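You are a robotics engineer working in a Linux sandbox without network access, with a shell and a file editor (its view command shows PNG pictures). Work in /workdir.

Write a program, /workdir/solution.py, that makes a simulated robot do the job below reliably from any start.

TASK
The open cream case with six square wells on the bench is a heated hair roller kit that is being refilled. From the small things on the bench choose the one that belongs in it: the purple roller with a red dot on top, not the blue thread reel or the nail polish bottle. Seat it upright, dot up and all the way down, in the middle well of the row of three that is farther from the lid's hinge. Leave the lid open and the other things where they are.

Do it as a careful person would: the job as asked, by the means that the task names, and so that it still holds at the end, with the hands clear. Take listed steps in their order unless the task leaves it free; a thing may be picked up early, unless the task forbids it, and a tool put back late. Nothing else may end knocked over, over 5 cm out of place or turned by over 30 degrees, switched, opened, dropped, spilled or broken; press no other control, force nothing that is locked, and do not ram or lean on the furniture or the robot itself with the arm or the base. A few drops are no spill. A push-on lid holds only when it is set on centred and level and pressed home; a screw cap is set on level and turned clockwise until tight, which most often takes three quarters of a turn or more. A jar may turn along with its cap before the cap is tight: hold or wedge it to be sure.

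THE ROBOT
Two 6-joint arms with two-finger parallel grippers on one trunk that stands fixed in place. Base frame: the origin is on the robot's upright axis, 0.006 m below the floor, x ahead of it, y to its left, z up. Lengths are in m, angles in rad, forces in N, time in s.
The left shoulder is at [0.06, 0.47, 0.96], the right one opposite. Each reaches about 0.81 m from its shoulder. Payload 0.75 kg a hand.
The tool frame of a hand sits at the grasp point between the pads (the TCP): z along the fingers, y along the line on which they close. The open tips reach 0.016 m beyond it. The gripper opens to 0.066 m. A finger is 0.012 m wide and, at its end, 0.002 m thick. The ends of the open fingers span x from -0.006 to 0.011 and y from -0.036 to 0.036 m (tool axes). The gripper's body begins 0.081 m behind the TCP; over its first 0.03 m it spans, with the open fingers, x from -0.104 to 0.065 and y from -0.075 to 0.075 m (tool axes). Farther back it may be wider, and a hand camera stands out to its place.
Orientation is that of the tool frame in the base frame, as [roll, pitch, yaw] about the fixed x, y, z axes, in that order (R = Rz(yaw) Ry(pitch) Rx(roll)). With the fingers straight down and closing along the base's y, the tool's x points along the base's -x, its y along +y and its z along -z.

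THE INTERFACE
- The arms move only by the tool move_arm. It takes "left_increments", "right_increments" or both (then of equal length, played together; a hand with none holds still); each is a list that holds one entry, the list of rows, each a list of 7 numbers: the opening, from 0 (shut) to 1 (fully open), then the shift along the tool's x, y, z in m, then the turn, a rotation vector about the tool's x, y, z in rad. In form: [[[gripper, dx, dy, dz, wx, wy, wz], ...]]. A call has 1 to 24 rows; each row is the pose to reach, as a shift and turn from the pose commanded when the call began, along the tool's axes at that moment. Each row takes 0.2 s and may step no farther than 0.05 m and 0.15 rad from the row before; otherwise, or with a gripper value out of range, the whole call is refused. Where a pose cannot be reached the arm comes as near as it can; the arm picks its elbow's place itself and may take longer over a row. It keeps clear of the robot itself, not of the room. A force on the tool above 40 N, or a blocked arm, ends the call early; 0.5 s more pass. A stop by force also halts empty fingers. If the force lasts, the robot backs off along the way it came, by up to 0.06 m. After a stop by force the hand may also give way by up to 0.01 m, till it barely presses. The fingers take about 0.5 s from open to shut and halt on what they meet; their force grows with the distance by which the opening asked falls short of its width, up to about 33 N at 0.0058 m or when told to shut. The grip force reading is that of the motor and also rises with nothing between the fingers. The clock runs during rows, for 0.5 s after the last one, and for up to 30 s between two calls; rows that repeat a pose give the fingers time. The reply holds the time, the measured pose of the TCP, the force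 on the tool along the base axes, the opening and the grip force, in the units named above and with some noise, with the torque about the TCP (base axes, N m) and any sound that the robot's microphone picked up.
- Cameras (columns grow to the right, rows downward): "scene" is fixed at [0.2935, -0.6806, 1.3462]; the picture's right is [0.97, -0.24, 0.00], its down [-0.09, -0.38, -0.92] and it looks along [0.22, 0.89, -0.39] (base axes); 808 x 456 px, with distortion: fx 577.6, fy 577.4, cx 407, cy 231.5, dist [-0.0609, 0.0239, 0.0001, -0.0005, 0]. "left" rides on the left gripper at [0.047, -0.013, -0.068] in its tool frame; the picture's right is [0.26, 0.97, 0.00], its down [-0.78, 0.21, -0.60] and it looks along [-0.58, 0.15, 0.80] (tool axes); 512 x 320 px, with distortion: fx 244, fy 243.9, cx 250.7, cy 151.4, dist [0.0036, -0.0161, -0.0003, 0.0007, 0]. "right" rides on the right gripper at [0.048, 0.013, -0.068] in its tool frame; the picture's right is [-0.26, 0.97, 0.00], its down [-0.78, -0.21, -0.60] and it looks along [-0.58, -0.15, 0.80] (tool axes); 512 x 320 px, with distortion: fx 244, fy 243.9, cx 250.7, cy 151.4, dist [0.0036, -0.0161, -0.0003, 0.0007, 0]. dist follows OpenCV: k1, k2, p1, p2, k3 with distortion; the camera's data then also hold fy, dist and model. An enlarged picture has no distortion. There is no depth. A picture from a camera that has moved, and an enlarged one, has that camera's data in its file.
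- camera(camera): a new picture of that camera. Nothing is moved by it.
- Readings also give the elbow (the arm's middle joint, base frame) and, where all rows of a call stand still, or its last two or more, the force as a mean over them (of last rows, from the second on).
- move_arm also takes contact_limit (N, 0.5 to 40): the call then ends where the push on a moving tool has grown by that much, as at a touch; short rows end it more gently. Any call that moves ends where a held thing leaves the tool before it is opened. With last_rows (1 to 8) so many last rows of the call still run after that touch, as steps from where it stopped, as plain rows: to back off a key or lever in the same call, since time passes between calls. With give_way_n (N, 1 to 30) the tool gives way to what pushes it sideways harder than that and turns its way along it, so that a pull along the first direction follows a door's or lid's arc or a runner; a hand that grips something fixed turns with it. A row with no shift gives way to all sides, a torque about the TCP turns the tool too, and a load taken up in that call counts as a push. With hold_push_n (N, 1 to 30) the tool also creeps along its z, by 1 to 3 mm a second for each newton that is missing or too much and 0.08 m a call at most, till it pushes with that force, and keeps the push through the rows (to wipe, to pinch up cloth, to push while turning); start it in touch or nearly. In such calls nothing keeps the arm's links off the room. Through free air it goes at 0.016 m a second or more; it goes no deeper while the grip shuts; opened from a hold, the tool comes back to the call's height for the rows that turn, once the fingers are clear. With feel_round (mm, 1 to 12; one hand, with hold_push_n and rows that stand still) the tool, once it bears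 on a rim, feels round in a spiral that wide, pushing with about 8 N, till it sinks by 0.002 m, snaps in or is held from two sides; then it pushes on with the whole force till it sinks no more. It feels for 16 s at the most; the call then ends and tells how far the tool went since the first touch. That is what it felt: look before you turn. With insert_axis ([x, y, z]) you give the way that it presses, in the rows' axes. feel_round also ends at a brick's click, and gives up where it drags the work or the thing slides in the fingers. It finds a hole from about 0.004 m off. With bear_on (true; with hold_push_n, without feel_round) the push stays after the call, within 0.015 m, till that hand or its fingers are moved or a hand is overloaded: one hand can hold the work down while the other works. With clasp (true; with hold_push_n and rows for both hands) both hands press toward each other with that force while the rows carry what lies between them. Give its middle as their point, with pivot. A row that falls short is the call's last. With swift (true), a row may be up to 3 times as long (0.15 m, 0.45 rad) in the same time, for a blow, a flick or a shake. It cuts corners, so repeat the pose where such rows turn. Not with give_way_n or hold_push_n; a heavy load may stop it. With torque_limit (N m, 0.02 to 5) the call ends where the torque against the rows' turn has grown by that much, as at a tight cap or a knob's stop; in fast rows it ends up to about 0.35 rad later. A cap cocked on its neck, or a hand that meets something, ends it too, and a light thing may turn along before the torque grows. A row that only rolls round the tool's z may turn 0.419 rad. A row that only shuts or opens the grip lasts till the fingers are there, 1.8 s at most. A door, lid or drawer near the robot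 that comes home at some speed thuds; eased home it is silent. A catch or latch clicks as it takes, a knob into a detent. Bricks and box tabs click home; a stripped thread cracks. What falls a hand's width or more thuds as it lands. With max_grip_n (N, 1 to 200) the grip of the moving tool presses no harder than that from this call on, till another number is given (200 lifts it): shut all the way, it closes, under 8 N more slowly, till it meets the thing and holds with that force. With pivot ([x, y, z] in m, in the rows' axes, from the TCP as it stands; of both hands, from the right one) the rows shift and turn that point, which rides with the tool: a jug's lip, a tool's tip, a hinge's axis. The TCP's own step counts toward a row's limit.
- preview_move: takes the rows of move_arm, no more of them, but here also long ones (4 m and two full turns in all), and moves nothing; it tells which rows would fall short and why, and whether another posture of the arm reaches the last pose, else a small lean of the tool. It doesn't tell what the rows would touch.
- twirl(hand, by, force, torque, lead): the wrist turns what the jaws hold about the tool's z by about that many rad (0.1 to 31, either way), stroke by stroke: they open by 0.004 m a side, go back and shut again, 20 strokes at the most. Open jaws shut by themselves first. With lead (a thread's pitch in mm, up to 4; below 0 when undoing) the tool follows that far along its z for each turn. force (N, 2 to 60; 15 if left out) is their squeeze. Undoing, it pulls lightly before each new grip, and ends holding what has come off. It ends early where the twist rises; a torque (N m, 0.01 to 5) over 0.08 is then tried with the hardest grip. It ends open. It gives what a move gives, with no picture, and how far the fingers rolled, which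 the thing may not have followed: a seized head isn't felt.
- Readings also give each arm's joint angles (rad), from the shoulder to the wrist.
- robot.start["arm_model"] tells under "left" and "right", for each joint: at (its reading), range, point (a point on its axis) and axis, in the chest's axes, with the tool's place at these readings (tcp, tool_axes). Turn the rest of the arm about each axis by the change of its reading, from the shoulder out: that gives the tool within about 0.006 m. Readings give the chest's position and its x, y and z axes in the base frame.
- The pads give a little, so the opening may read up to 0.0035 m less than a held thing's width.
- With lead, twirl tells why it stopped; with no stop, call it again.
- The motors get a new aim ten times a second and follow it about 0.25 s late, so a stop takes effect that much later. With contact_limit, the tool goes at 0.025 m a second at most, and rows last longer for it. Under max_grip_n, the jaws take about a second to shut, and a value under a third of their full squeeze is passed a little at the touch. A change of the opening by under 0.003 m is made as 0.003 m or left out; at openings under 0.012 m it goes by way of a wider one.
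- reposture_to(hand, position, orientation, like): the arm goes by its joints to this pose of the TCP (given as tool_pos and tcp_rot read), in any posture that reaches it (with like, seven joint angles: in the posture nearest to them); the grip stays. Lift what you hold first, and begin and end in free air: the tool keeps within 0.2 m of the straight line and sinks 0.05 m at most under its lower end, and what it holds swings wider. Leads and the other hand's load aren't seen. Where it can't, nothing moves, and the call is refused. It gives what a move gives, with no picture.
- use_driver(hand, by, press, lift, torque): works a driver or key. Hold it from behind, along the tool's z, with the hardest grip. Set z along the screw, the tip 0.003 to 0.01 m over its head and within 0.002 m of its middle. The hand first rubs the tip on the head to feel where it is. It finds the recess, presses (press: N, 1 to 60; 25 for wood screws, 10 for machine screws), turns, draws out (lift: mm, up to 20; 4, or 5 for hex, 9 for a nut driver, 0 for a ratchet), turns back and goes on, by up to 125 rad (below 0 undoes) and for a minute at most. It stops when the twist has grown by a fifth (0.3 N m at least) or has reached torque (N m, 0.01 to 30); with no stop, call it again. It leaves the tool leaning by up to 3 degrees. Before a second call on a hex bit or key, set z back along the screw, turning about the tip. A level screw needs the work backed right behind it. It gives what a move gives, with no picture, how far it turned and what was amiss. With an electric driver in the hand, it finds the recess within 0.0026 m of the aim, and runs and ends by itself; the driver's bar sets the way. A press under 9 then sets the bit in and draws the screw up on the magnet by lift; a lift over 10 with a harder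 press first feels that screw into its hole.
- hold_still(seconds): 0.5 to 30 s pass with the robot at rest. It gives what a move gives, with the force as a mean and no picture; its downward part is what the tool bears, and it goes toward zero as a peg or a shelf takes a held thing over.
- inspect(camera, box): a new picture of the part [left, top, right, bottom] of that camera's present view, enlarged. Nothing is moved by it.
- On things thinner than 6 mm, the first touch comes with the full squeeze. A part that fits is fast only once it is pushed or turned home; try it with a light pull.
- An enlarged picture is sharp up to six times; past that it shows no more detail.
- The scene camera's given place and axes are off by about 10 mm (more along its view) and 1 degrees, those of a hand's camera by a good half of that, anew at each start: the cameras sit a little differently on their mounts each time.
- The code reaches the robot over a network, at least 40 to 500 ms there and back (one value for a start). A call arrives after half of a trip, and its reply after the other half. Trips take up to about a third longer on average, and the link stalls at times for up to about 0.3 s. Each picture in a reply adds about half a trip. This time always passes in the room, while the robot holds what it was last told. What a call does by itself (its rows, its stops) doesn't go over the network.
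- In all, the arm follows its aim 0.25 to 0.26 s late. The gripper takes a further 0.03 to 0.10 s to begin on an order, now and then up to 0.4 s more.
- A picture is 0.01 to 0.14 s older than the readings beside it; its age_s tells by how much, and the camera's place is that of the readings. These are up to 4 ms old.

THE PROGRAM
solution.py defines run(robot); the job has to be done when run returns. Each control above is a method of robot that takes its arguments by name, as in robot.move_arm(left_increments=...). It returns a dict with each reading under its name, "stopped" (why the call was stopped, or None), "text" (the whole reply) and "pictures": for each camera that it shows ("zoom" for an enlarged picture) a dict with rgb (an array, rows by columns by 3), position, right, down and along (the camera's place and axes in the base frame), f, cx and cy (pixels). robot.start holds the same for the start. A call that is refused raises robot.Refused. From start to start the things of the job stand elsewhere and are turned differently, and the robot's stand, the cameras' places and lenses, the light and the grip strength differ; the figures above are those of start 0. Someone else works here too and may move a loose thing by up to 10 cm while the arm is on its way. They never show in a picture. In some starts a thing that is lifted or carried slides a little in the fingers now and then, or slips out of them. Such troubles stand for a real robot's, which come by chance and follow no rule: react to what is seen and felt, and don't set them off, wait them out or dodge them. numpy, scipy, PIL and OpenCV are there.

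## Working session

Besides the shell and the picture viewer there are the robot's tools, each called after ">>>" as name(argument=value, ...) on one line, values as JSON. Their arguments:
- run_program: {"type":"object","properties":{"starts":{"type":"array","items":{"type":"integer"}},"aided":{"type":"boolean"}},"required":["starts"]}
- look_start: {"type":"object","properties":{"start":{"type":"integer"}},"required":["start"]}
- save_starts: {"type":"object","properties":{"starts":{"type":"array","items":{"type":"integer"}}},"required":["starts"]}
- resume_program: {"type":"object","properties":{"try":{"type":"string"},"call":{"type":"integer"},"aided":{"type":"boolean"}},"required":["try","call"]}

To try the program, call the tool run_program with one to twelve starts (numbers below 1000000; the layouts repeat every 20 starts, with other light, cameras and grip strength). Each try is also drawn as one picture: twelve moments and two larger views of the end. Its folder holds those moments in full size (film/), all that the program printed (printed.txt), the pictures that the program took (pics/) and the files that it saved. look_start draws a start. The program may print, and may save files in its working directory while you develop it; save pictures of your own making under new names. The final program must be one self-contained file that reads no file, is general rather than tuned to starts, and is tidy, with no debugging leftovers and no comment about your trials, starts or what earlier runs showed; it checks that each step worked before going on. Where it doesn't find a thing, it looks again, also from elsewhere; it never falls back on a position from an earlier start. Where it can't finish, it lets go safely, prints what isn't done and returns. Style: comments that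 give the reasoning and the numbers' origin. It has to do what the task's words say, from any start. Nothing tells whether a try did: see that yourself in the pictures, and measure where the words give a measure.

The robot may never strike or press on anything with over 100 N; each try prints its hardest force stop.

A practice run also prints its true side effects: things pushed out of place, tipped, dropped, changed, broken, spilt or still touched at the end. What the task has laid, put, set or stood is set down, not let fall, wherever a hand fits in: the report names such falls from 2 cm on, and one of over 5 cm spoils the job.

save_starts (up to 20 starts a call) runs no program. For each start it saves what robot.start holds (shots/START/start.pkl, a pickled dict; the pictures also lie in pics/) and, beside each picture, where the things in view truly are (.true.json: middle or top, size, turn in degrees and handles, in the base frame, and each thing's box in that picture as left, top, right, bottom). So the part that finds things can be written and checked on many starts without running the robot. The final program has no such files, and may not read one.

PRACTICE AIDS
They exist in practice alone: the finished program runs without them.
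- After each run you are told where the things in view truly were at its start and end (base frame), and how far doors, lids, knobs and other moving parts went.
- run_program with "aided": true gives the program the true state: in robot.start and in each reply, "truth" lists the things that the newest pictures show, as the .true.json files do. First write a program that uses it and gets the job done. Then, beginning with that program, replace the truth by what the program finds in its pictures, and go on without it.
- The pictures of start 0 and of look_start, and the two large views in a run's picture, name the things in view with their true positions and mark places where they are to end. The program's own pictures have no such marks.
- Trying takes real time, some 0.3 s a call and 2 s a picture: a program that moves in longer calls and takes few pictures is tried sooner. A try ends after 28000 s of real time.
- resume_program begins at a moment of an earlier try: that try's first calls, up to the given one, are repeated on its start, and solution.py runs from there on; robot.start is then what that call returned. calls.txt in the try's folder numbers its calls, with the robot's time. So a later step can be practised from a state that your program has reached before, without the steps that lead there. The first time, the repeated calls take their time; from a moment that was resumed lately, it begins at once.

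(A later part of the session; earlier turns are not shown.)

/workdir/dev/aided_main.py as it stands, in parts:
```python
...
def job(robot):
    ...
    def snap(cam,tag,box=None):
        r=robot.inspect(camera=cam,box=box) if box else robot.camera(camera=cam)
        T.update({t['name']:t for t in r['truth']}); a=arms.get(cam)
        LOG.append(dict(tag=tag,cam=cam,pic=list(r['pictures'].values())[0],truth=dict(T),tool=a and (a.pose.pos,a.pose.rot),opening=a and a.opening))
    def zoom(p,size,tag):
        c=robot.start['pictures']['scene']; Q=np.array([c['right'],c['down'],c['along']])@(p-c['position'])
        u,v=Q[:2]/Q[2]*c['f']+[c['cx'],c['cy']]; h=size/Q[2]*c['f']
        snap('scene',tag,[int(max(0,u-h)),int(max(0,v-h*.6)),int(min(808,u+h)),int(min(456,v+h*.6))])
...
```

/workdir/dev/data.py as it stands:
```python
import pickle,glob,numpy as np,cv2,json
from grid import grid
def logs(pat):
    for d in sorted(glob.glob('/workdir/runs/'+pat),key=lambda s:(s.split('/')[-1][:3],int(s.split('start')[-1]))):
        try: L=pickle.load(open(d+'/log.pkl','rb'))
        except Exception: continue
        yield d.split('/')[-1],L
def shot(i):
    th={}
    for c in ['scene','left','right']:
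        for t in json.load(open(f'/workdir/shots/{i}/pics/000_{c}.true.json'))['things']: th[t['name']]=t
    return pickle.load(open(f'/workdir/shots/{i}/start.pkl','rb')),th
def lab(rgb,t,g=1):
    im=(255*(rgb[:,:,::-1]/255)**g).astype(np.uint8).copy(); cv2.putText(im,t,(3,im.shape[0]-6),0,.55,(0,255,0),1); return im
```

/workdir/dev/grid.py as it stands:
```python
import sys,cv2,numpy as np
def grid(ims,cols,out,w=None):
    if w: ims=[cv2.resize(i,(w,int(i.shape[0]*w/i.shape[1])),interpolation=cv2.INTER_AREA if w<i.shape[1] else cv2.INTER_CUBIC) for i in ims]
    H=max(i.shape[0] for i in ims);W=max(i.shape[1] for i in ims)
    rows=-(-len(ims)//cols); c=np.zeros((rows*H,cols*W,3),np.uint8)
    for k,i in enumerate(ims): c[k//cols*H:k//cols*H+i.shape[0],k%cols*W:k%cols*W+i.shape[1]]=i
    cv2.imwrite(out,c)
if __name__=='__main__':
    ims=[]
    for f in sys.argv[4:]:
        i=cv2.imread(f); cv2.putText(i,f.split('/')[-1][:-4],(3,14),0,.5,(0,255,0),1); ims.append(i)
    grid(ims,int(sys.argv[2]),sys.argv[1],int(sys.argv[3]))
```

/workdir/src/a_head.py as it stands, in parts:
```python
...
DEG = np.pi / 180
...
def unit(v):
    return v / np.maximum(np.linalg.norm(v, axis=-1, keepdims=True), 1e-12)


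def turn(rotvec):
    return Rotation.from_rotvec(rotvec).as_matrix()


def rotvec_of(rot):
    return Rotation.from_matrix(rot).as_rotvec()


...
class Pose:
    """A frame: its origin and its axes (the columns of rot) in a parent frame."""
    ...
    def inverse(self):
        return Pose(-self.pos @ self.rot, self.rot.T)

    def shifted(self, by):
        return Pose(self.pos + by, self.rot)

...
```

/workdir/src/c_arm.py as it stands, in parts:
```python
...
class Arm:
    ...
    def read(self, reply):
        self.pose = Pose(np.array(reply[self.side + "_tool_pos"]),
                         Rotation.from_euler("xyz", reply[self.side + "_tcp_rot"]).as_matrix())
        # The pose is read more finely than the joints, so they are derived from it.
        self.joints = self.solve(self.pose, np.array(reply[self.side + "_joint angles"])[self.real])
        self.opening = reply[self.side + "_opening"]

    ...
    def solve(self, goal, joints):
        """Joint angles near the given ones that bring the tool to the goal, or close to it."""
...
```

View /workdir/dev/a.png

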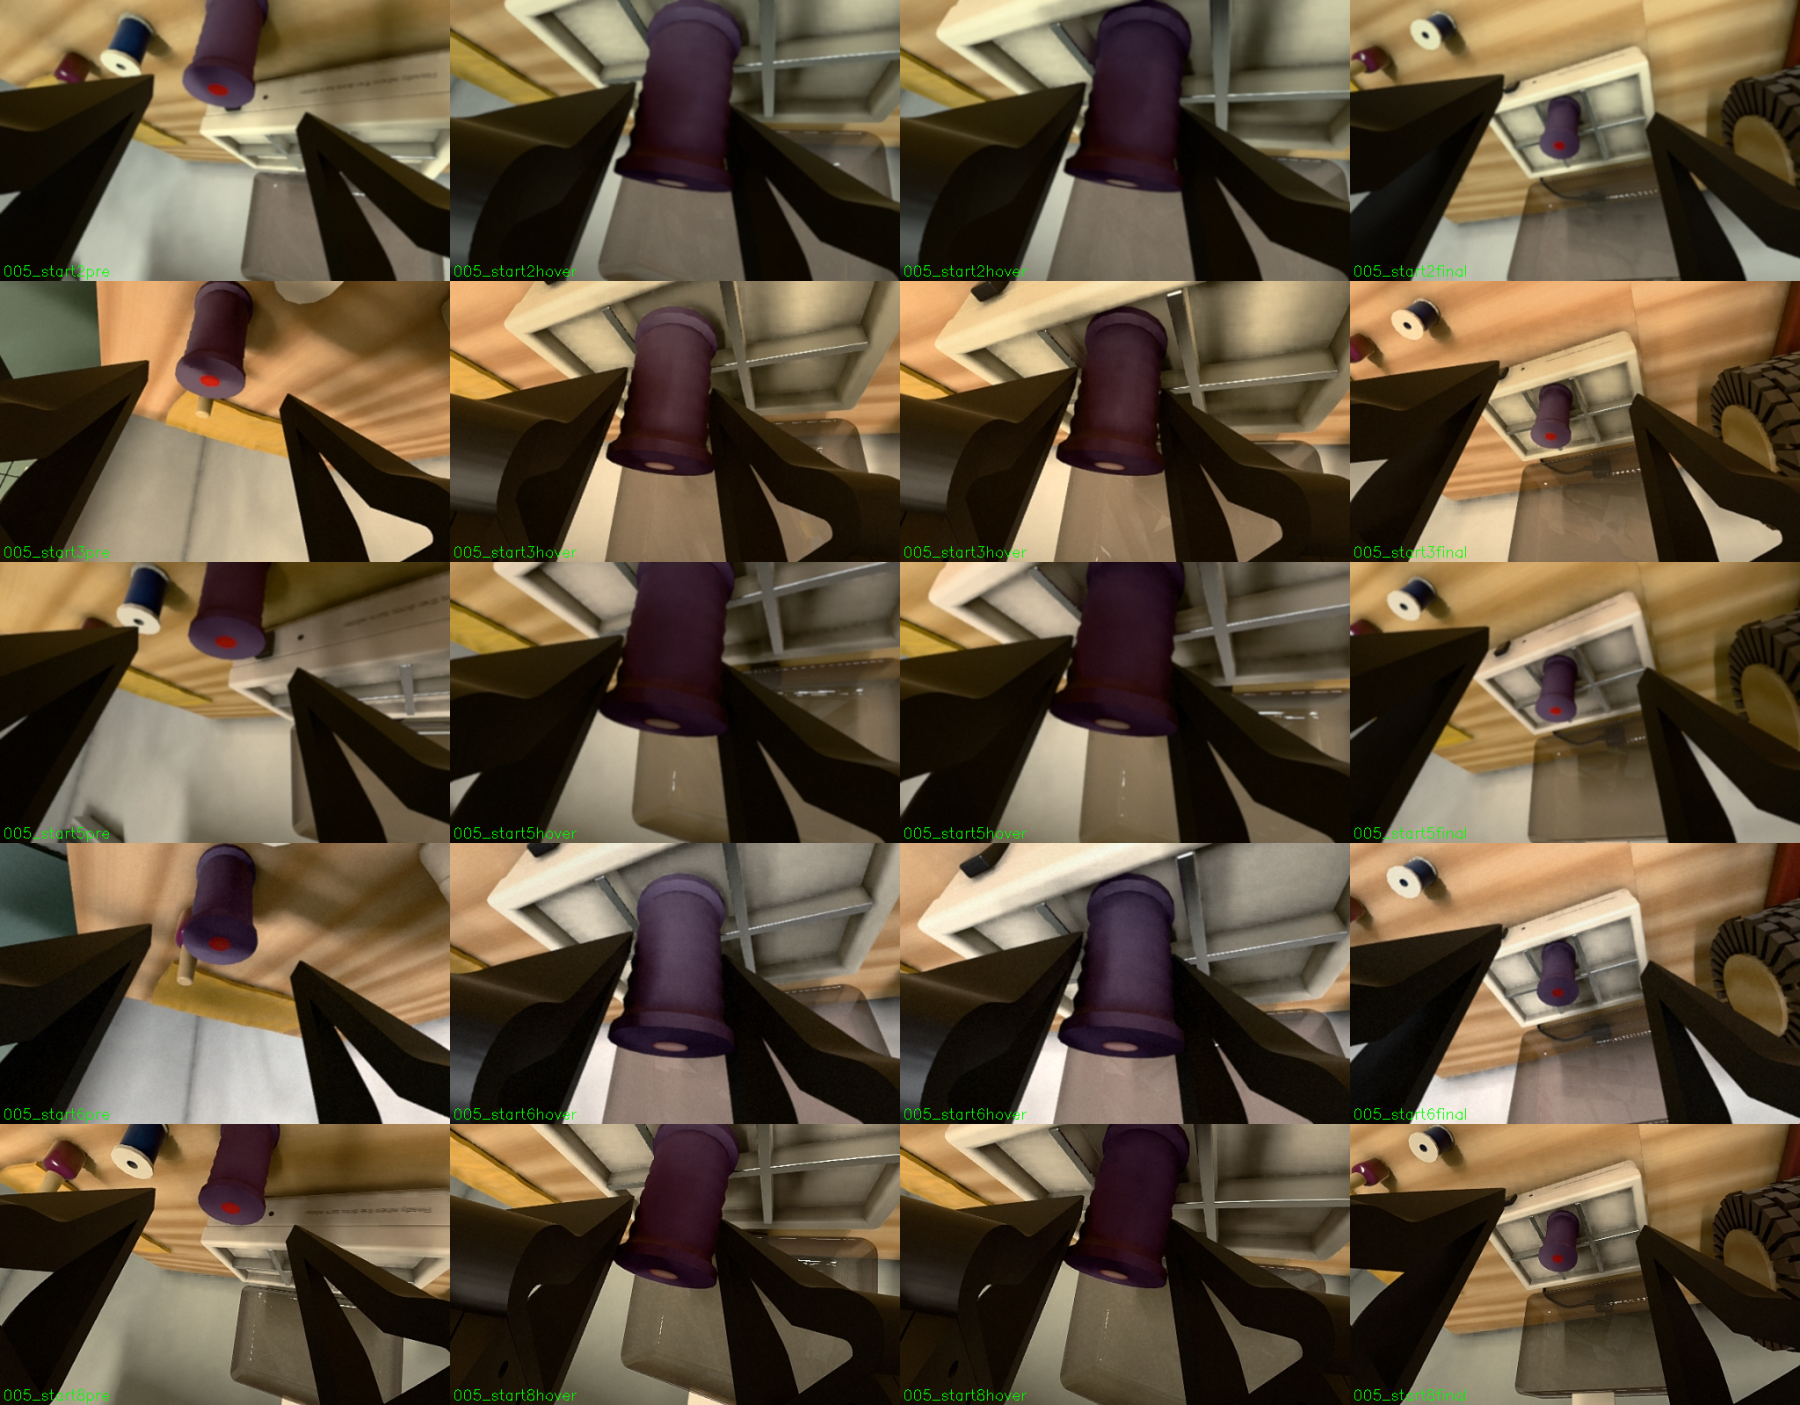

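```bash
cd /workdir; cat > src/b1_view.py <<'E'
# ---------------------------------------------------------------- pictures

def blur(image, sigma):
    return cv2.GaussianBlur(image, (0, 0), sigma)


def sample(image, pixels):
    """The image's values at an array of (column, row) positions; zero outside it."""
    grid = pixels.reshape(-1, pixels.shape[-2], 2).astype(np.float32)
    values = cv2.remap(image, np.clip(grid, -9, 9999), None, cv2.INTER_LINEAR)
    return values.reshape(pixels.shape[:-1] + image.shape[2:])


class View:
    """One picture with its lens, the camera's pose as given, and the pixels that may be used."""

    def __init__(self, picture):
        self.rgb = np.asarray(picture["rgb"], np.float32)
        self.pose = Pose(np.array(picture["position"], float),
                         turn(rotvec_of(np.array([picture[axis] for axis in ("right", "down", "along")]).T)))
        self.f = np.array([picture["f"], picture.get("fy", picture["f"])])
        self.centre = np.array([picture["cx"], picture["cy"]])
        self.dist = np.array(picture.get("dist", np.zeros(5)), float)
        # In logarithms a contrast is the same in light and shade; the 12 calms the grain in the dark.
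        self.log = np.log(blur(self.rgb, 0.8) + 12)
        self.clear = np.zeros(self.rgb.shape[:2], np.float32)
        self.clear[2:-2, 2:-2] = 1

    def project(self, points):
        """Pixels of points in the camera's frame."""
        xy = points[..., :2] / np.maximum(points[..., 2:], 1e-3)
        x, y = xy[..., 0], xy[..., 1]
        r2 = np.minimum(x * x + y * y, 2.0)     # the lens model only holds within the picture
        k1, k2, p1, p2, k3 = self.dist
        radial = 1 + r2 * (k1 + r2 * (k2 + r2 * k3))
        return np.stack([x * radial + 2 * p1 * x * y + p2 * (r2 + 2 * x * x),
                         y * radial + 2 * p2 * x * y + p1 * (r2 + 2 * y * y)], -1) * self.f + self.centre

    def ray(self, pixel):
        """The direction of a pixel in the camera's frame."""
        xy = (np.asarray(pixel) - self.centre) / self.f
        for _ in range(4):
            xy = xy + (pixel - self.project(np.r_[xy, 1])) / self.f
        return unit(np.r_[xy, 1])

    def covered_by(self, *solids, margin=0):
        """Mask of the pixels that convex solids (points in the camera's frame) cover."""
        mask = np.zeros(self.clear.shape, np.uint8)
        for points in solids:
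            hull = cv2.convexHull(np.clip(self.project(points), -9999, 9999).round().astype(np.int32))
            cv2.fillConvexPoly(mask, hull, 1)
            if margin:
                cv2.polylines(mask, [hull], True, 1, 2 * margin)
        return mask > 0

    def edge_pixels(self, points, outward):
        """Pixels of edge points, and unit steps across the edges there."""
        pixels = self.project(points)
        # The edge runs square to the line of sight and to its outward direction.
        along = unit(self.project(points + 1e-4 * unit(np.cross(points, outward))) - pixels)
        return pixels, np.stack([along[..., 1], -along[..., 0]], -1)


def edge_points(start, end, count, outward, eye):
    """Points spread over a straight edge, each with the way across it as seen from `eye`."""
    start, end = np.array(start, float), np.array(end, float)
    points = start + (np.arange(count)[:, None] + 0.5) / count * (end - start)
    across = unit(np.cross(end - start, start - eye))
    return np.hstack([points, np.tile(across * np.sign(across @ outward), (count, 1))])


@dataclass
class Fit:
    pose: Pose      # in the camera's frame
    share: float    # of the outline in view that lies on edges in the picture
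    seen: float     # share of the outline that is in view


def fit_outline(view, shape, pose, slack, reaches, expected=None):
    """Pull a shape's outline onto the edges in a picture.

    Each round looks for the strongest edge within `reach` pixels across the outline and
    moves the shape by robust least squares. `slack` (shift, turn) is how far the pose
    may well be from the `expected` one; it settles what the picture leaves open.
    """
    expected = expected or pose
    stiffness = np.diag(np.repeat(1 / np.square(slack), 3))
    for reach in reaches:
        outline = shape.outline(pose.inverse().pos)
        points = pose(outline[:, :3])
        pixels, across = view.edge_pixels(points, outline[:, 3:6] @ pose.rot.T)
        steps = np.arange(-reach - 1, reach + 1.1, 0.5)
        lines = pixels[:, None] + steps[:, None] * across[:, None]
        usable = sample(shape.clear, lines) > 0.99
        strength = shape.strength(lines - across[:, None], lines + across[:, None], outline) * usable
        peak = 2 + np.argmax((strength * np.exp(-0.5 * (steps / (0.7 * reach)) ** 2))[:, 2:-2], axis=1)
        before, best, after = (strength[np.arange(len(peak)), peak + k] for k in (-2, 0, 2))
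        bend = np.maximum(2 * best - before - after, 1e-6)
        miss = steps[peak] + np.clip(0.5 * (after - before) / bend, -1, 1)
        weight = np.clip(best - 0.5, 0, 1) * (best >= 0.95 * np.maximum(before, after))

        middle = pose(shape.MIDDLE)
        pull = np.c_[across, -np.sum(across * points[:, :2], axis=1) / points[:, 2]] * view.f[0] / points[:, 2:]
        jacobian = np.hstack([pull, np.cross(points - middle, pull)])
        strayed = np.r_[middle - expected(shape.MIDDLE), rotvec_of(pose.rot @ expected.rot.T)]
        change = np.zeros(6)
        for spread in np.linspace(reach, 0.25 * reach + 0.4, 5):
            trust = weight / (1 + ((miss - jacobian @ change) / spread) ** 2) ** 2
            # Neighbouring edge points err together, so each counts as good to 2 pixels only.
            weighted = jacobian.T * trust / 4
            change = np.linalg.solve(weighted @ jacobian + stiffness, weighted @ miss - stiffness @ strayed)
        rot = turn(change[3:]) @ pose.rot
        pose = Pose(middle + change[:3] - rot @ shape.MIDDLE, rot)
    in_view = usable[:, len(steps) // 2]
    on_edge = weight * (np.abs(miss - jacobian @ change) < 0.5 * reach + 0.5)
    return Fit(pose, on_edge[in_view].sum() / max(in_view.sum(), 1), in_view.mean())


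def best_shifts(view, shape, pose, span, step, count):
    """Of all shifts of a pose on a grid, the few distinct ones whose outline meets most edges."""
    ticks = np.arange(-span, span + step / 2, step)
    shifts = np.stack(np.meshgrid(ticks, ticks, ticks), -1).reshape(-1, 3)
    shifts = shifts[np.linalg.norm(shifts, axis=1) <= 1.1 * span].astype(np.float32)
    outline = shape.outline(pose.inverse().pos)[::2]
    points = pose(outline[:, :3])
    _, across = view.edge_pixels(points, outline[:, 3:6] @ pose.rot.T)
    # An edge may lie half a grid step off, so the two probes stand that far to each side.
    probe = across * np.maximum(0.6 * step * view.f[0] / points[:, 2:], 1)
    pixels = view.project(points.astype(np.float32) + shifts[:, None])
    usable = np.minimum(sample(shape.clear, pixels - probe), sample(shape.clear, pixels + probe)) > 0.99
    strength = shape.strength(pixels - probe, pixels + probe, outline)
    score = np.where(usable, strength / (strength + 3), 0.25).mean(axis=1)
    poses = []
    for _ in range(count):
        shift = shifts[np.argmax(score)]
        score[np.linalg.norm(shifts - shift, axis=1) < 2.5 * step] = -1
        poses.append(pose.shifted(shift))
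    return poses


E
cat > src/b2_fingers.py <<'E'
class Fingers:
    """The black fingers as their own hand's camera sees them, in the tool frame."""

    MIDDLE = np.array([0.0, 0.0, 0.016])
    # A finger's outline, with y counted from its pad: knuckle and tip on the camera's side,
    # then tip and knuckle on the far side.
    CORNERS = np.array([[0.0220, 0.0260, -0.0250], [0.0105, 0.0025, 0.0160],
                        [-0.0020, 0.0000, 0.0160], [-0.0220, 0.0025, -0.0250]])

    def __init__(self, view, opening):
        self.corners = self.CORNERS + [0, opening / 2, 0]
        self.clear = view.clear
        self.grey = blur(view.rgb.mean(axis=2), 0.8)

    def outline(self, eye):
        edges = []
        for sign in (1, -1):
            a, b, c, d = self.corners * [1, sign, 1]
            edges += [edge_points(b, b + 0.7 * (a - b), 24, (0, sign, 1), eye),
                      edge_points(b, c, 10, (0, 0, 1), eye),
                      edge_points(c, c + 0.9 * (d - c), 24, (-1, -sign, 0), eye)]
        return np.vstack(edges)

    def strength(self, inside, outside, outline):
        """Edges count from dark to light, and the more the blacker the dark side is."""
        dark = sample(self.grey, inside)
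        deep = sample(self.grey, inside + 3 * unit(inside - outside))
        return np.maximum(sample(self.grey, outside) - dark, 0) / (3 + (deep / 12) ** 2)

    def solids(self):
        """Convex parts that hold each finger, out to its thick base."""
        a, b, c, d = self.corners
        base = [(x, y, z) for x in (-0.027, 0.027) for y in (d[1], a[1] + 0.002) for z in (-0.033, -0.05)]
        blade = np.array([a, b, c, d, (a[0], d[1], a[2]), (d[0], a[1], d[2]), (b[0], c[1], b[2])])
        return [part * [1, sign, 1] for part in (blade, np.vstack([base, blade[[0, 3, 4, 5]]])) for sign in (1, -1)]


def find_tool(view, tool, opening):
    """Fit of the tool in a hand camera's frame. The camera may sit 15 mm off its given place."""
    fingers = Fingers(view, opening)
    fits = [fit_outline(view, fingers, start, (0.02, 1 * DEG), (10, 6, 4, 2, 2))
            for start in best_shifts(view, fingers, tool, 0.021, 0.003, 2)]
    return max(fits, key=lambda fit: fit.share)


E
cat > dev/load.py <<'E'
import glob,sys,time
exec(''.join(open(f).read() for f in sorted(glob.glob('/workdir/src/*.py'))))
from data import *
np.set_printoptions(linewidth=200,suppress=True,precision=1)
def draw(im,view,shape,pose,col=(0,255,0)):
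    o=shape.outline(pose.inverse().pos)
    for u in view.project(pose(o[:,:3])):
        if np.abs(u).max()<3000: cv2.circle(im,tuple((u*16).round().astype(int)),10,col,-1,cv2.LINE_AA,4)
    return im
def start_tool(s,h): return Pose(np.array(s[h+'_tool_pos']),Rotation.from_euler('xyz',s[h+'_tcp_rot']).as_matrix())
E
cat > dev/fing.py <<'E'
from load import *
from scipy.optimize import least_squares
V=[]
for i in range(20):
    s,_=shot(i)
    for h in('left','right'):
        v=View(s['pictures'][h]); V.append((f'{i}{h}',v,v.pose.inverse()@start_tool(s,h)))
for it in range(5):
    F=[find_tool(v,t,.066) for _,v,t in V]
    print(np.array([f.share*100 for f in F]).astype(int))
    obs=[]
    for (n,v,t),f in zip(V,F):
        if f.share<np.percentile([g.share for g in F],25): continue
        sh=Fingers(v,.066); o=sh.outline(f.pose.inverse().pos); px,ac=v.edge_pixels(f.pose(o[:,:3]),o[:,3:]@f.pose.rot.T)
        r=[14,8,4,3,3][it]; st=np.arange(-r,r,.1); ln=px[:,None]+st[:,None]*ac[:,None]; S=sh.strength(ln-ac[:,None],ln+ac[:,None],o)*(sample(v.clear,ln)>.99)
        k=S.argmax(1); obs.append((t,f.pose,np.array([v.ray(p) for p in ln[np.arange(len(k)),k]]),S.max(1)>2))
    seg=np.tile(np.repeat([0,1,2],[24,10,24]),2); sg=np.repeat([1,-1],58); C0=Fingers.CORNERS.copy()
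    def cor(x):
        C=C0.copy(); C[:,:2]+=x[:8].reshape(4,2); C[1,2]+=x[8];C[2,2]+=x[9]; return C
    def res(x):
        C=cor(x)+[0,.033,0]; m=np.c_[np.ones(116),sg,np.ones(116)]; A=C[seg]*m;B=C[seg+1]*m; out=[[(C[2,1]-.033)/.0001,(max(C[1,2],C[2,2])-.016)/.0005,(C[1,0]-.0108)/.0005]]
        for k,(t,p,rays,ok) in enumerate(obs):
            d=x[10+6*k:16+6*k]; P=Pose(p.pos+d[:3],turn(d[3:])@p.rot)
            out+=[np.sum(unit(np.cross(P(A),P(B)))*rays,1)*260*ok,(P.inverse().pos-t.inverse().pos)/.005,rotvec_of(P.rot@t.rot.T)/.01]
        return np.concatenate(out)
    r=least_squares(res,np.zeros(10+6*len(obs)),loss='soft_l1',x_scale=.001,max_nfev=12); Fingers.CORNERS=cor(r.x); print((Fingers.CORNERS*1000).ravel(),np.median(np.abs(r.fun)))
print(Fingers.CORNERS.round(4).tolist())
D=np.array([np.r_[(f.pose.inverse().pos-t.inverse().pos)*1000,rotvec_of(f.pose.rot@t.rot.T)/DEG] for (n,v,t),f in zip(V,F)]); print(D[::2].mean(0),D[1::2].mean(0),D.std(0),np.abs(D).max(0))
ims=[]
for k in np.argsort([f.share for f in F])[[0,1,2,3,20,39]]:
    n,v,t=V[k]; sh=Fingers(v,.066); im=draw(lab(v.rgb,n,.7),v,sh,F[k].pose); m=v.covered_by(*map(F[k].pose,sh.solids()),margin=3); im[m,2]=np.maximum(im[m,2],90); ims.append(im)
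grid(ims,3,'a.png')
E
cd dev; time python3 fing.py
```

```text
[19 17 19 24 19 19 24 20 19 18 24 18 23 18 22 19 22 19 22 19 21 18 23 20 27 22 20 22 20 17 22 18 22 17 19 17 24 18 23 20]
[ 19.6  22.1 -25.    9.   -0.5  26.8  -1.7  -0.1  18.8 -18.1   4.4 -25. ] 0.22440616823518722
[85 84 83 85 85 84 85 72 83 82 83 82 80 85 85 87 86 76 83 84 85 85 86 87 84 85 89 79 80 85 88 87 80 81 89 83 85 87 89 85]
[ 19.2  16.6 -25.   10.5   0.   16.1   0.4  -0.   12.6 -12.4   3.2 -25. ] 0.18027295751222805
[91 92 91 97 92 94 94 72 89 85 92 92 84 91 92 93 95 79 92 92 93 89 92 94 96 94 93 82 90 92 93 93 92 84 95 91 95 92 95 93]
[ 19.2  17.1 -25.   10.5   0.3  16.1   0.6  -0.   14.7 -12.8   3.4 -25. ] 0.1622119351255813
[ 98 100  96 100  98  97  97  75  95  90  99  94  91  97  98 100 100  80  97  98 100  94  98  99  98  99  99  86  96  97 100  98  98  91  99  98 100  97  98  99]
[ 19.3  16.9 -25.   10.6   0.4  16.    0.7  -0.   15.1 -12.8   3.4 -25. ] 0.1603324127529726
[ 97 100  96 100  97  98  97  74  95  90  99  95  92  97  97 100 100  80  98  97 100  92  98  99  99  99 100  86  96  97 100  98  99  92  99  96 100  96  98  99]
[ 19.3  16.9 -25.   10.6   0.4  16.    0.7  -0.   15.1 -12.8   3.4 -25. ] 0.1536823330689363
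[[0.0193, 0.0169, -0.025], [0.0106, 0.0004, 0.016], [0.0007, -0.0, 0.0151], [-0.0128, 0.0034, -0.025]]
[ 2.3 -1.5 -0.4 -0.1 -0.1  0.2] [ 0.6 -1.8  1.   0.   0.  -0.2] [4.8 3.1 7.2 0.3 0.3 0.5] [11.2  8.4 24.   0.7  0.9  1.4]
real	0m32.784s
user	0m42.249s
sys	0m0.582s
```

View /workdir/dev/a.png

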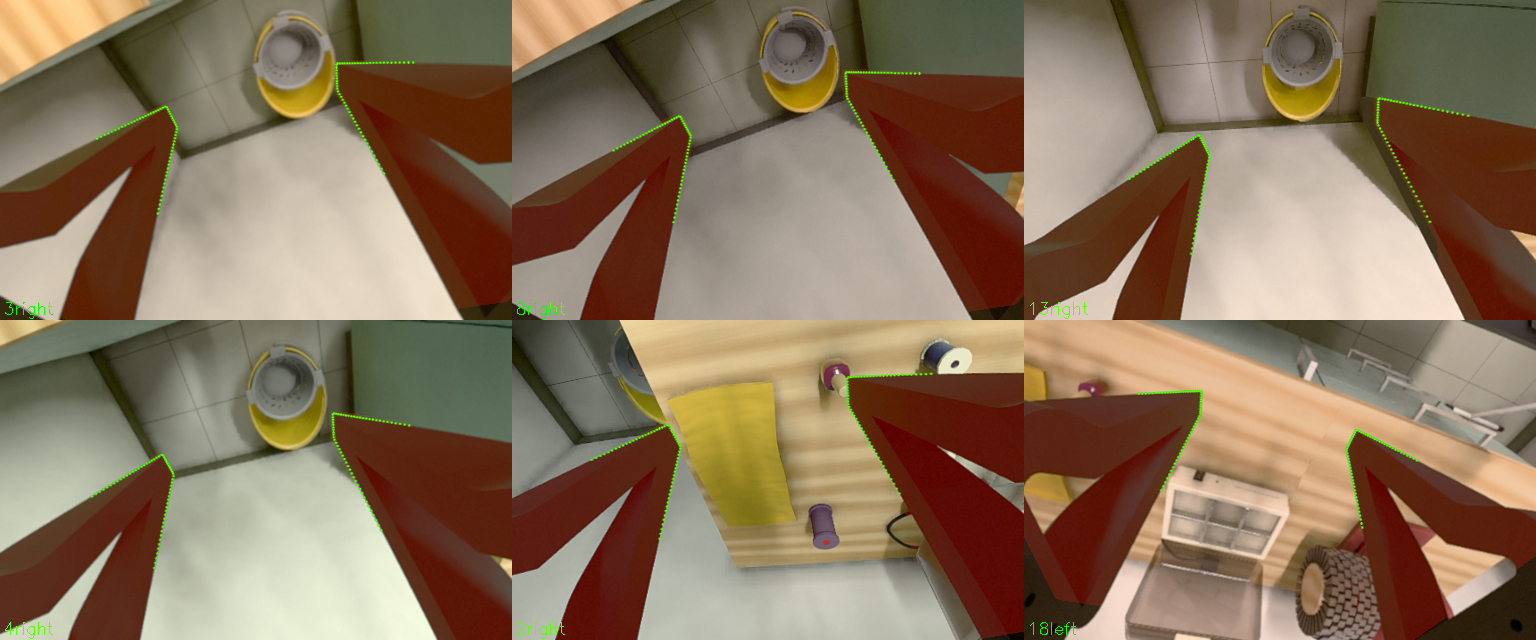

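```bash
cd /workdir && ls . src dev runs && cat src/a_head.py src/b1_view.py src/b2_fingers.py
```

```text
.:
dev
pics
runs
shots
solution.py
src
start0

dev:
a.png
aided_main.py
b.png
c.png
crop.py
data.py
fing.py
fric.py
grid.py
hand.py
kin.py
left.png
load.py
m0.png
m1.png
meas.py
mont.py
mont2.py
plantest.py
right.png
tr.py

runs:
002_start0
003_start9
004_start0
004_start13
005_start0
005_start1
005_start12
005_start14
005_start15
005_start19
005_start2
005_start3
005_start5
005_start6
005_start8
005_start9

src:
a_head.py
b1_view.py
b2_fingers.py
c_arm.py
d_plan.py
"""Seat the purple hair roller in the front middle well of the heated roller case.

The scene camera gives the layout; the hand cameras give the fine positions. The
arms' readings are some millimetres and degrees off, so each fine move is worked
out within one picture: roller against fingertips, or roller against well. Where
the arm next to the case cannot reach the roller, the other arm first stands it
on a free spot between them.

Lengths are in m and angles in rad.
"""
from dataclasses import dataclass

import cv2
import numpy as np
from scipy.spatial.transform import Rotation

UP = np.array([0.0, 0.0, 1.0])
DEG = np.pi / 180

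# The shapes below were measured in enlarged pictures.
# Roller frame: origin in the middle of the foot, z toward the dot.
ROLLER_HEIGHT = 0.064
ROLLER_RADIUS = 0.021       # of the two flanges
ROLLER_WAIST = 0.0187       # mean radius of the ribbed body
FLANGE = 0.004              # thickness
DOT_RADIUS = 0.006
# Case frame: origin in the middle at the rim's height, x toward the hinge, z up.
CASE_HALF = np.array([0.070, 0.100])
CASE_HEIGHT = 0.058
RIM_WIDTH = 0.010
RIM_ROUNDING = 0.003
STRIP_HALF = 0.0025         # the metal strips on the dividers, at x = 0 and y = +-STRIP_Y
STRIP_Y = 0.030
WELL_DEPTH = 0.014
WELL = np.array([-0.031, 0.0, -WELL_DEPTH])     # floor of the middle well away from the hinge
FULL_OPENING = 0.066


class Trouble(Exception):
    """A step did not work; the text says which."""


# ---------------------------------------------------------------- geometry

def unit(v):
    return v / np.maximum(np.linalg.norm(v, axis=-1, keepdims=True), 1e-12)


def turn(rotvec):
    return Rotation.from_rotvec(rotvec).as_matrix()


def rotvec_of(rot):
    return Rotation.from_matrix(rot).as_rotvec()


def angle_between(a, b):
    return float(np.arctan2(np.linalg.norm(np.cross(a, b)), np.dot(a, b)))


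def turn_onto(a, b):
    """The smallest rotation that takes direction a to direction b."""
    return turn(unit(np.cross(a, b)) * angle_between(a, b))


def bearing(v):
    return float(np.arctan2(v[1], v[0]))


@dataclass
class Pose:
    """A frame: its origin and its axes (the columns of rot) in a parent frame."""
    pos: np.ndarray
    rot: np.ndarray

    def __call__(self, points):
        return np.asarray(points) @ self.rot.T + self.pos

    def __matmul__(self, child):
        return Pose(self(child.pos), self.rot @ child.rot)

    @property
    def z(self):
        return self.rot[:, 2]

    def inverse(self):
        return Pose(-self.pos @ self.rot, self.rot.T)

    def shifted(self, by):
        return Pose(self.pos + by, self.rot)

    def toward(self, goal, share):
        return Pose(self.pos + share * (goal.pos - self.pos),
                    turn(share * rotvec_of(goal.rot @ self.rot.T)) @ self.rot)

    def gap(self, other):
        """Distance and angle to another pose."""
        return (np.linalg.norm(other.pos - self.pos),
                np.linalg.norm(rotvec_of(other.rot @ self.rot.T)))


def hand_rot(heading, tilt):
    """Fingers leaning from straight down toward the heading; they close along a level line."""
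    return turn(heading * UP) @ turn([0.0, np.pi - tilt, 0.0])


# ---------------------------------------------------------------- pictures

def blur(image, sigma):
    return cv2.GaussianBlur(image, (0, 0), sigma)


def sample(image, pixels):
    """The image's values at an array of (column, row) positions; zero outside it."""
    grid = pixels.reshape(-1, pixels.shape[-2], 2).astype(np.float32)
    values = cv2.remap(image, np.clip(grid, -9, 9999), None, cv2.INTER_LINEAR)
    return values.reshape(pixels.shape[:-1] + image.shape[2:])


class View:
    """One picture with its lens, the camera's pose as given, and the pixels that may be used."""

    def __init__(self, picture):
        self.rgb = np.asarray(picture["rgb"], np.float32)
        self.pose = Pose(np.array(picture["position"], float),
                         turn(rotvec_of(np.array([picture[axis] for axis in ("right", "down", "along")]).T)))
        self.f = np.array([picture["f"], picture.get("fy", picture["f"])])
        self.centre = np.array([picture["cx"], picture["cy"]])
        self.dist = np.array(picture.get("dist", np.zeros(5)), float)
        # In logarithms a contrast is the same in light and shade; the 12 calms the grain in the dark.
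        self.log = np.log(blur(self.rgb, 0.8) + 12)
        self.clear = np.zeros(self.rgb.shape[:2], np.float32)
        self.clear[2:-2, 2:-2] = 1

    def project(self, points):
        """Pixels of points in the camera's frame."""
        xy = points[..., :2] / np.maximum(points[..., 2:], 1e-3)
        x, y = xy[..., 0], xy[..., 1]
        r2 = np.minimum(x * x + y * y, 2.0)     # the lens model only holds within the picture
        k1, k2, p1, p2, k3 = self.dist
        radial = 1 + r2 * (k1 + r2 * (k2 + r2 * k3))
        return np.stack([x * radial + 2 * p1 * x * y + p2 * (r2 + 2 * x * x),
                         y * radial + 2 * p2 * x * y + p1 * (r2 + 2 * y * y)], -1) * self.f + self.centre

    def ray(self, pixel):
        """The direction of a pixel in the camera's frame."""
        xy = (np.asarray(pixel) - self.centre) / self.f
        for _ in range(4):
            xy = xy + (pixel - self.project(np.r_[xy, 1])) / self.f
        return unit(np.r_[xy, 1])

    def covered_by(self, *solids, margin=0):
        """Mask of the pixels that convex solids (points in the camera's frame) cover."""
        mask = np.zeros(self.clear.shape, np.uint8)
        for points in solids:
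            hull = cv2.convexHull(np.clip(self.project(points), -9999, 9999).round().astype(np.int32))
            cv2.fillConvexPoly(mask, hull, 1)
            if margin:
                cv2.polylines(mask, [hull], True, 1, 2 * margin)
        return mask > 0

    def edge_pixels(self, points, outward):
        """Pixels of edge points, and unit steps across the edges there."""
        pixels = self.project(points)
        # The edge runs square to the line of sight and to its outward direction.
        along = unit(self.project(points + 1e-4 * unit(np.cross(points, outward))) - pixels)
        return pixels, np.stack([along[..., 1], -along[..., 0]], -1)


def edge_points(start, end, count, outward, eye):
    """Points spread over a straight edge, each with the way across it as seen from `eye`."""
    start, end = np.array(start, float), np.array(end, float)
    points = start + (np.arange(count)[:, None] + 0.5) / count * (end - start)
    across = unit(np.cross(end - start, start - eye))
    return np.hstack([points, np.tile(across * np.sign(across @ outward), (count, 1))])


@dataclass
class Fit:
    pose: Pose      # in the camera's frame
    share: float    # of the outline in view that lies on edges in the picture
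    seen: float     # share of the outline that is in view


def fit_outline(view, shape, pose, slack, reaches, expected=None):
    """Pull a shape's outline onto the edges in a picture.

    Each round looks for the strongest edge within `reach` pixels across the outline and
    moves the shape by robust least squares. `slack` (shift, turn) is how far the pose
    may well be from the `expected` one; it settles what the picture leaves open.
    """
    expected = expected or pose
    stiffness = np.diag(np.repeat(1 / np.square(slack), 3))
    for reach in reaches:
        outline = shape.outline(pose.inverse().pos)
        points = pose(outline[:, :3])
        pixels, across = view.edge_pixels(points, outline[:, 3:6] @ pose.rot.T)
        steps = np.arange(-reach - 1, reach + 1.1, 0.5)
        lines = pixels[:, None] + steps[:, None] * across[:, None]
        usable = sample(shape.clear, lines) > 0.99
        strength = shape.strength(lines - across[:, None], lines + across[:, None], outline) * usable
        peak = 2 + np.argmax((strength * np.exp(-0.5 * (steps / (0.7 * reach)) ** 2))[:, 2:-2], axis=1)
        before, best, after = (strength[np.arange(len(peak)), peak + k] for k in (-2, 0, 2))
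        bend = np.maximum(2 * best - before - after, 1e-6)
        miss = steps[peak] + np.clip(0.5 * (after - before) / bend, -1, 1)
        weight = np.clip(best - 0.5, 0, 1) * (best >= 0.95 * np.maximum(before, after))

        middle = pose(shape.MIDDLE)
        pull = np.c_[across, -np.sum(across * points[:, :2], axis=1) / points[:, 2]] * view.f[0] / points[:, 2:]
        jacobian = np.hstack([pull, np.cross(points - middle, pull)])
        strayed = np.r_[middle - expected(shape.MIDDLE), rotvec_of(pose.rot @ expected.rot.T)]
        change = np.zeros(6)
        for spread in np.linspace(reach, 0.25 * reach + 0.4, 5):
            trust = weight / (1 + ((miss - jacobian @ change) / spread) ** 2) ** 2
            # Neighbouring edge points err together, so each counts as good to 2 pixels only.
            weighted = jacobian.T * trust / 4
            change = np.linalg.solve(weighted @ jacobian + stiffness, weighted @ miss - stiffness @ strayed)
        rot = turn(change[3:]) @ pose.rot
        pose = Pose(middle + change[:3] - rot @ shape.MIDDLE, rot)
    in_view = usable[:, len(steps) // 2]
    on_edge = weight * (np.abs(miss - jacobian @ change) < 0.5 * reach + 0.5)
    return Fit(pose, on_edge[in_view].sum() / max(in_view.sum(), 1), in_view.mean())


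def best_shifts(view, shape, pose, span, step, count):
    """Of all shifts of a pose on a grid, the few distinct ones whose outline meets most edges."""
    ticks = np.arange(-span, span + step / 2, step)
    shifts = np.stack(np.meshgrid(ticks, ticks, ticks), -1).reshape(-1, 3)
    shifts = shifts[np.linalg.norm(shifts, axis=1) <= 1.1 * span].astype(np.float32)
    outline = shape.outline(pose.inverse().pos)[::2]
    points = pose(outline[:, :3])
    _, across = view.edge_pixels(points, outline[:, 3:6] @ pose.rot.T)
    # An edge may lie half a grid step off, so the two probes stand that far to each side.
    probe = across * np.maximum(0.6 * step * view.f[0] / points[:, 2:], 1)
    pixels = view.project(points.astype(np.float32) + shifts[:, None])
    usable = np.minimum(sample(shape.clear, pixels - probe), sample(shape.clear, pixels + probe)) > 0.99
    strength = shape.strength(pixels - probe, pixels + probe, outline)
    score = np.where(usable, strength / (strength + 3), 0.25).mean(axis=1)
    poses = []
    for _ in range(count):
        shift = shifts[np.argmax(score)]
        score[np.linalg.norm(shifts - shift, axis=1) < 2.5 * step] = -1
        poses.append(pose.shifted(shift))
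    return poses


class Fingers:
    """The black fingers as their own hand's camera sees them, in the tool frame."""

    MIDDLE = np.array([0.0, 0.0, 0.016])
    # A finger's outline, with y counted from its pad: knuckle and tip on the camera's side,
    # then tip and knuckle on the far side.
    CORNERS = np.array([[0.0220, 0.0260, -0.0250], [0.0105, 0.0025, 0.0160],
                        [-0.0020, 0.0000, 0.0160], [-0.0220, 0.0025, -0.0250]])

    def __init__(self, view, opening):
        self.corners = self.CORNERS + [0, opening / 2, 0]
        self.clear = view.clear
        self.grey = blur(view.rgb.mean(axis=2), 0.8)

    def outline(self, eye):
        edges = []
        for sign in (1, -1):
            a, b, c, d = self.corners * [1, sign, 1]
            edges += [edge_points(b, b + 0.7 * (a - b), 24, (0, sign, 1), eye),
                      edge_points(b, c, 10, (0, 0, 1), eye),
                      edge_points(c, c + 0.9 * (d - c), 24, (-1, -sign, 0), eye)]
        return np.vstack(edges)

    def strength(self, inside, outside, outline):
        """Edges count from dark to light, and the more the blacker the dark side is."""
        dark = sample(self.grey, inside)
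        deep = sample(self.grey, inside + 3 * unit(inside - outside))
        return np.maximum(sample(self.grey, outside) - dark, 0) / (3 + (deep / 12) ** 2)

    def solids(self):
        """Convex parts that hold each finger, out to its thick base."""
        a, b, c, d = self.corners
        base = [(x, y, z) for x in (-0.027, 0.027) for y in (d[1], a[1] + 0.002) for z in (-0.033, -0.05)]
        blade = np.array([a, b, c, d, (a[0], d[1], a[2]), (d[0], a[1], d[2]), (b[0], c[1], b[2])])
        return [part * [1, sign, 1] for part in (blade, np.vstack([base, blade[[0, 3, 4, 5]]])) for sign in (1, -1)]


def find_tool(view, tool, opening):
    """Fit of the tool in a hand camera's frame. The camera may sit 15 mm off its given place."""
    fingers = Fingers(view, opening)
    fits = [fit_outline(view, fingers, start, (0.02, 1 * DEG), (10, 6, 4, 2, 2))
            for start in best_shifts(view, fingers, tool, 0.021, 0.003, 2)]
    return max(fits, key=lambda fit: fit.share)
```

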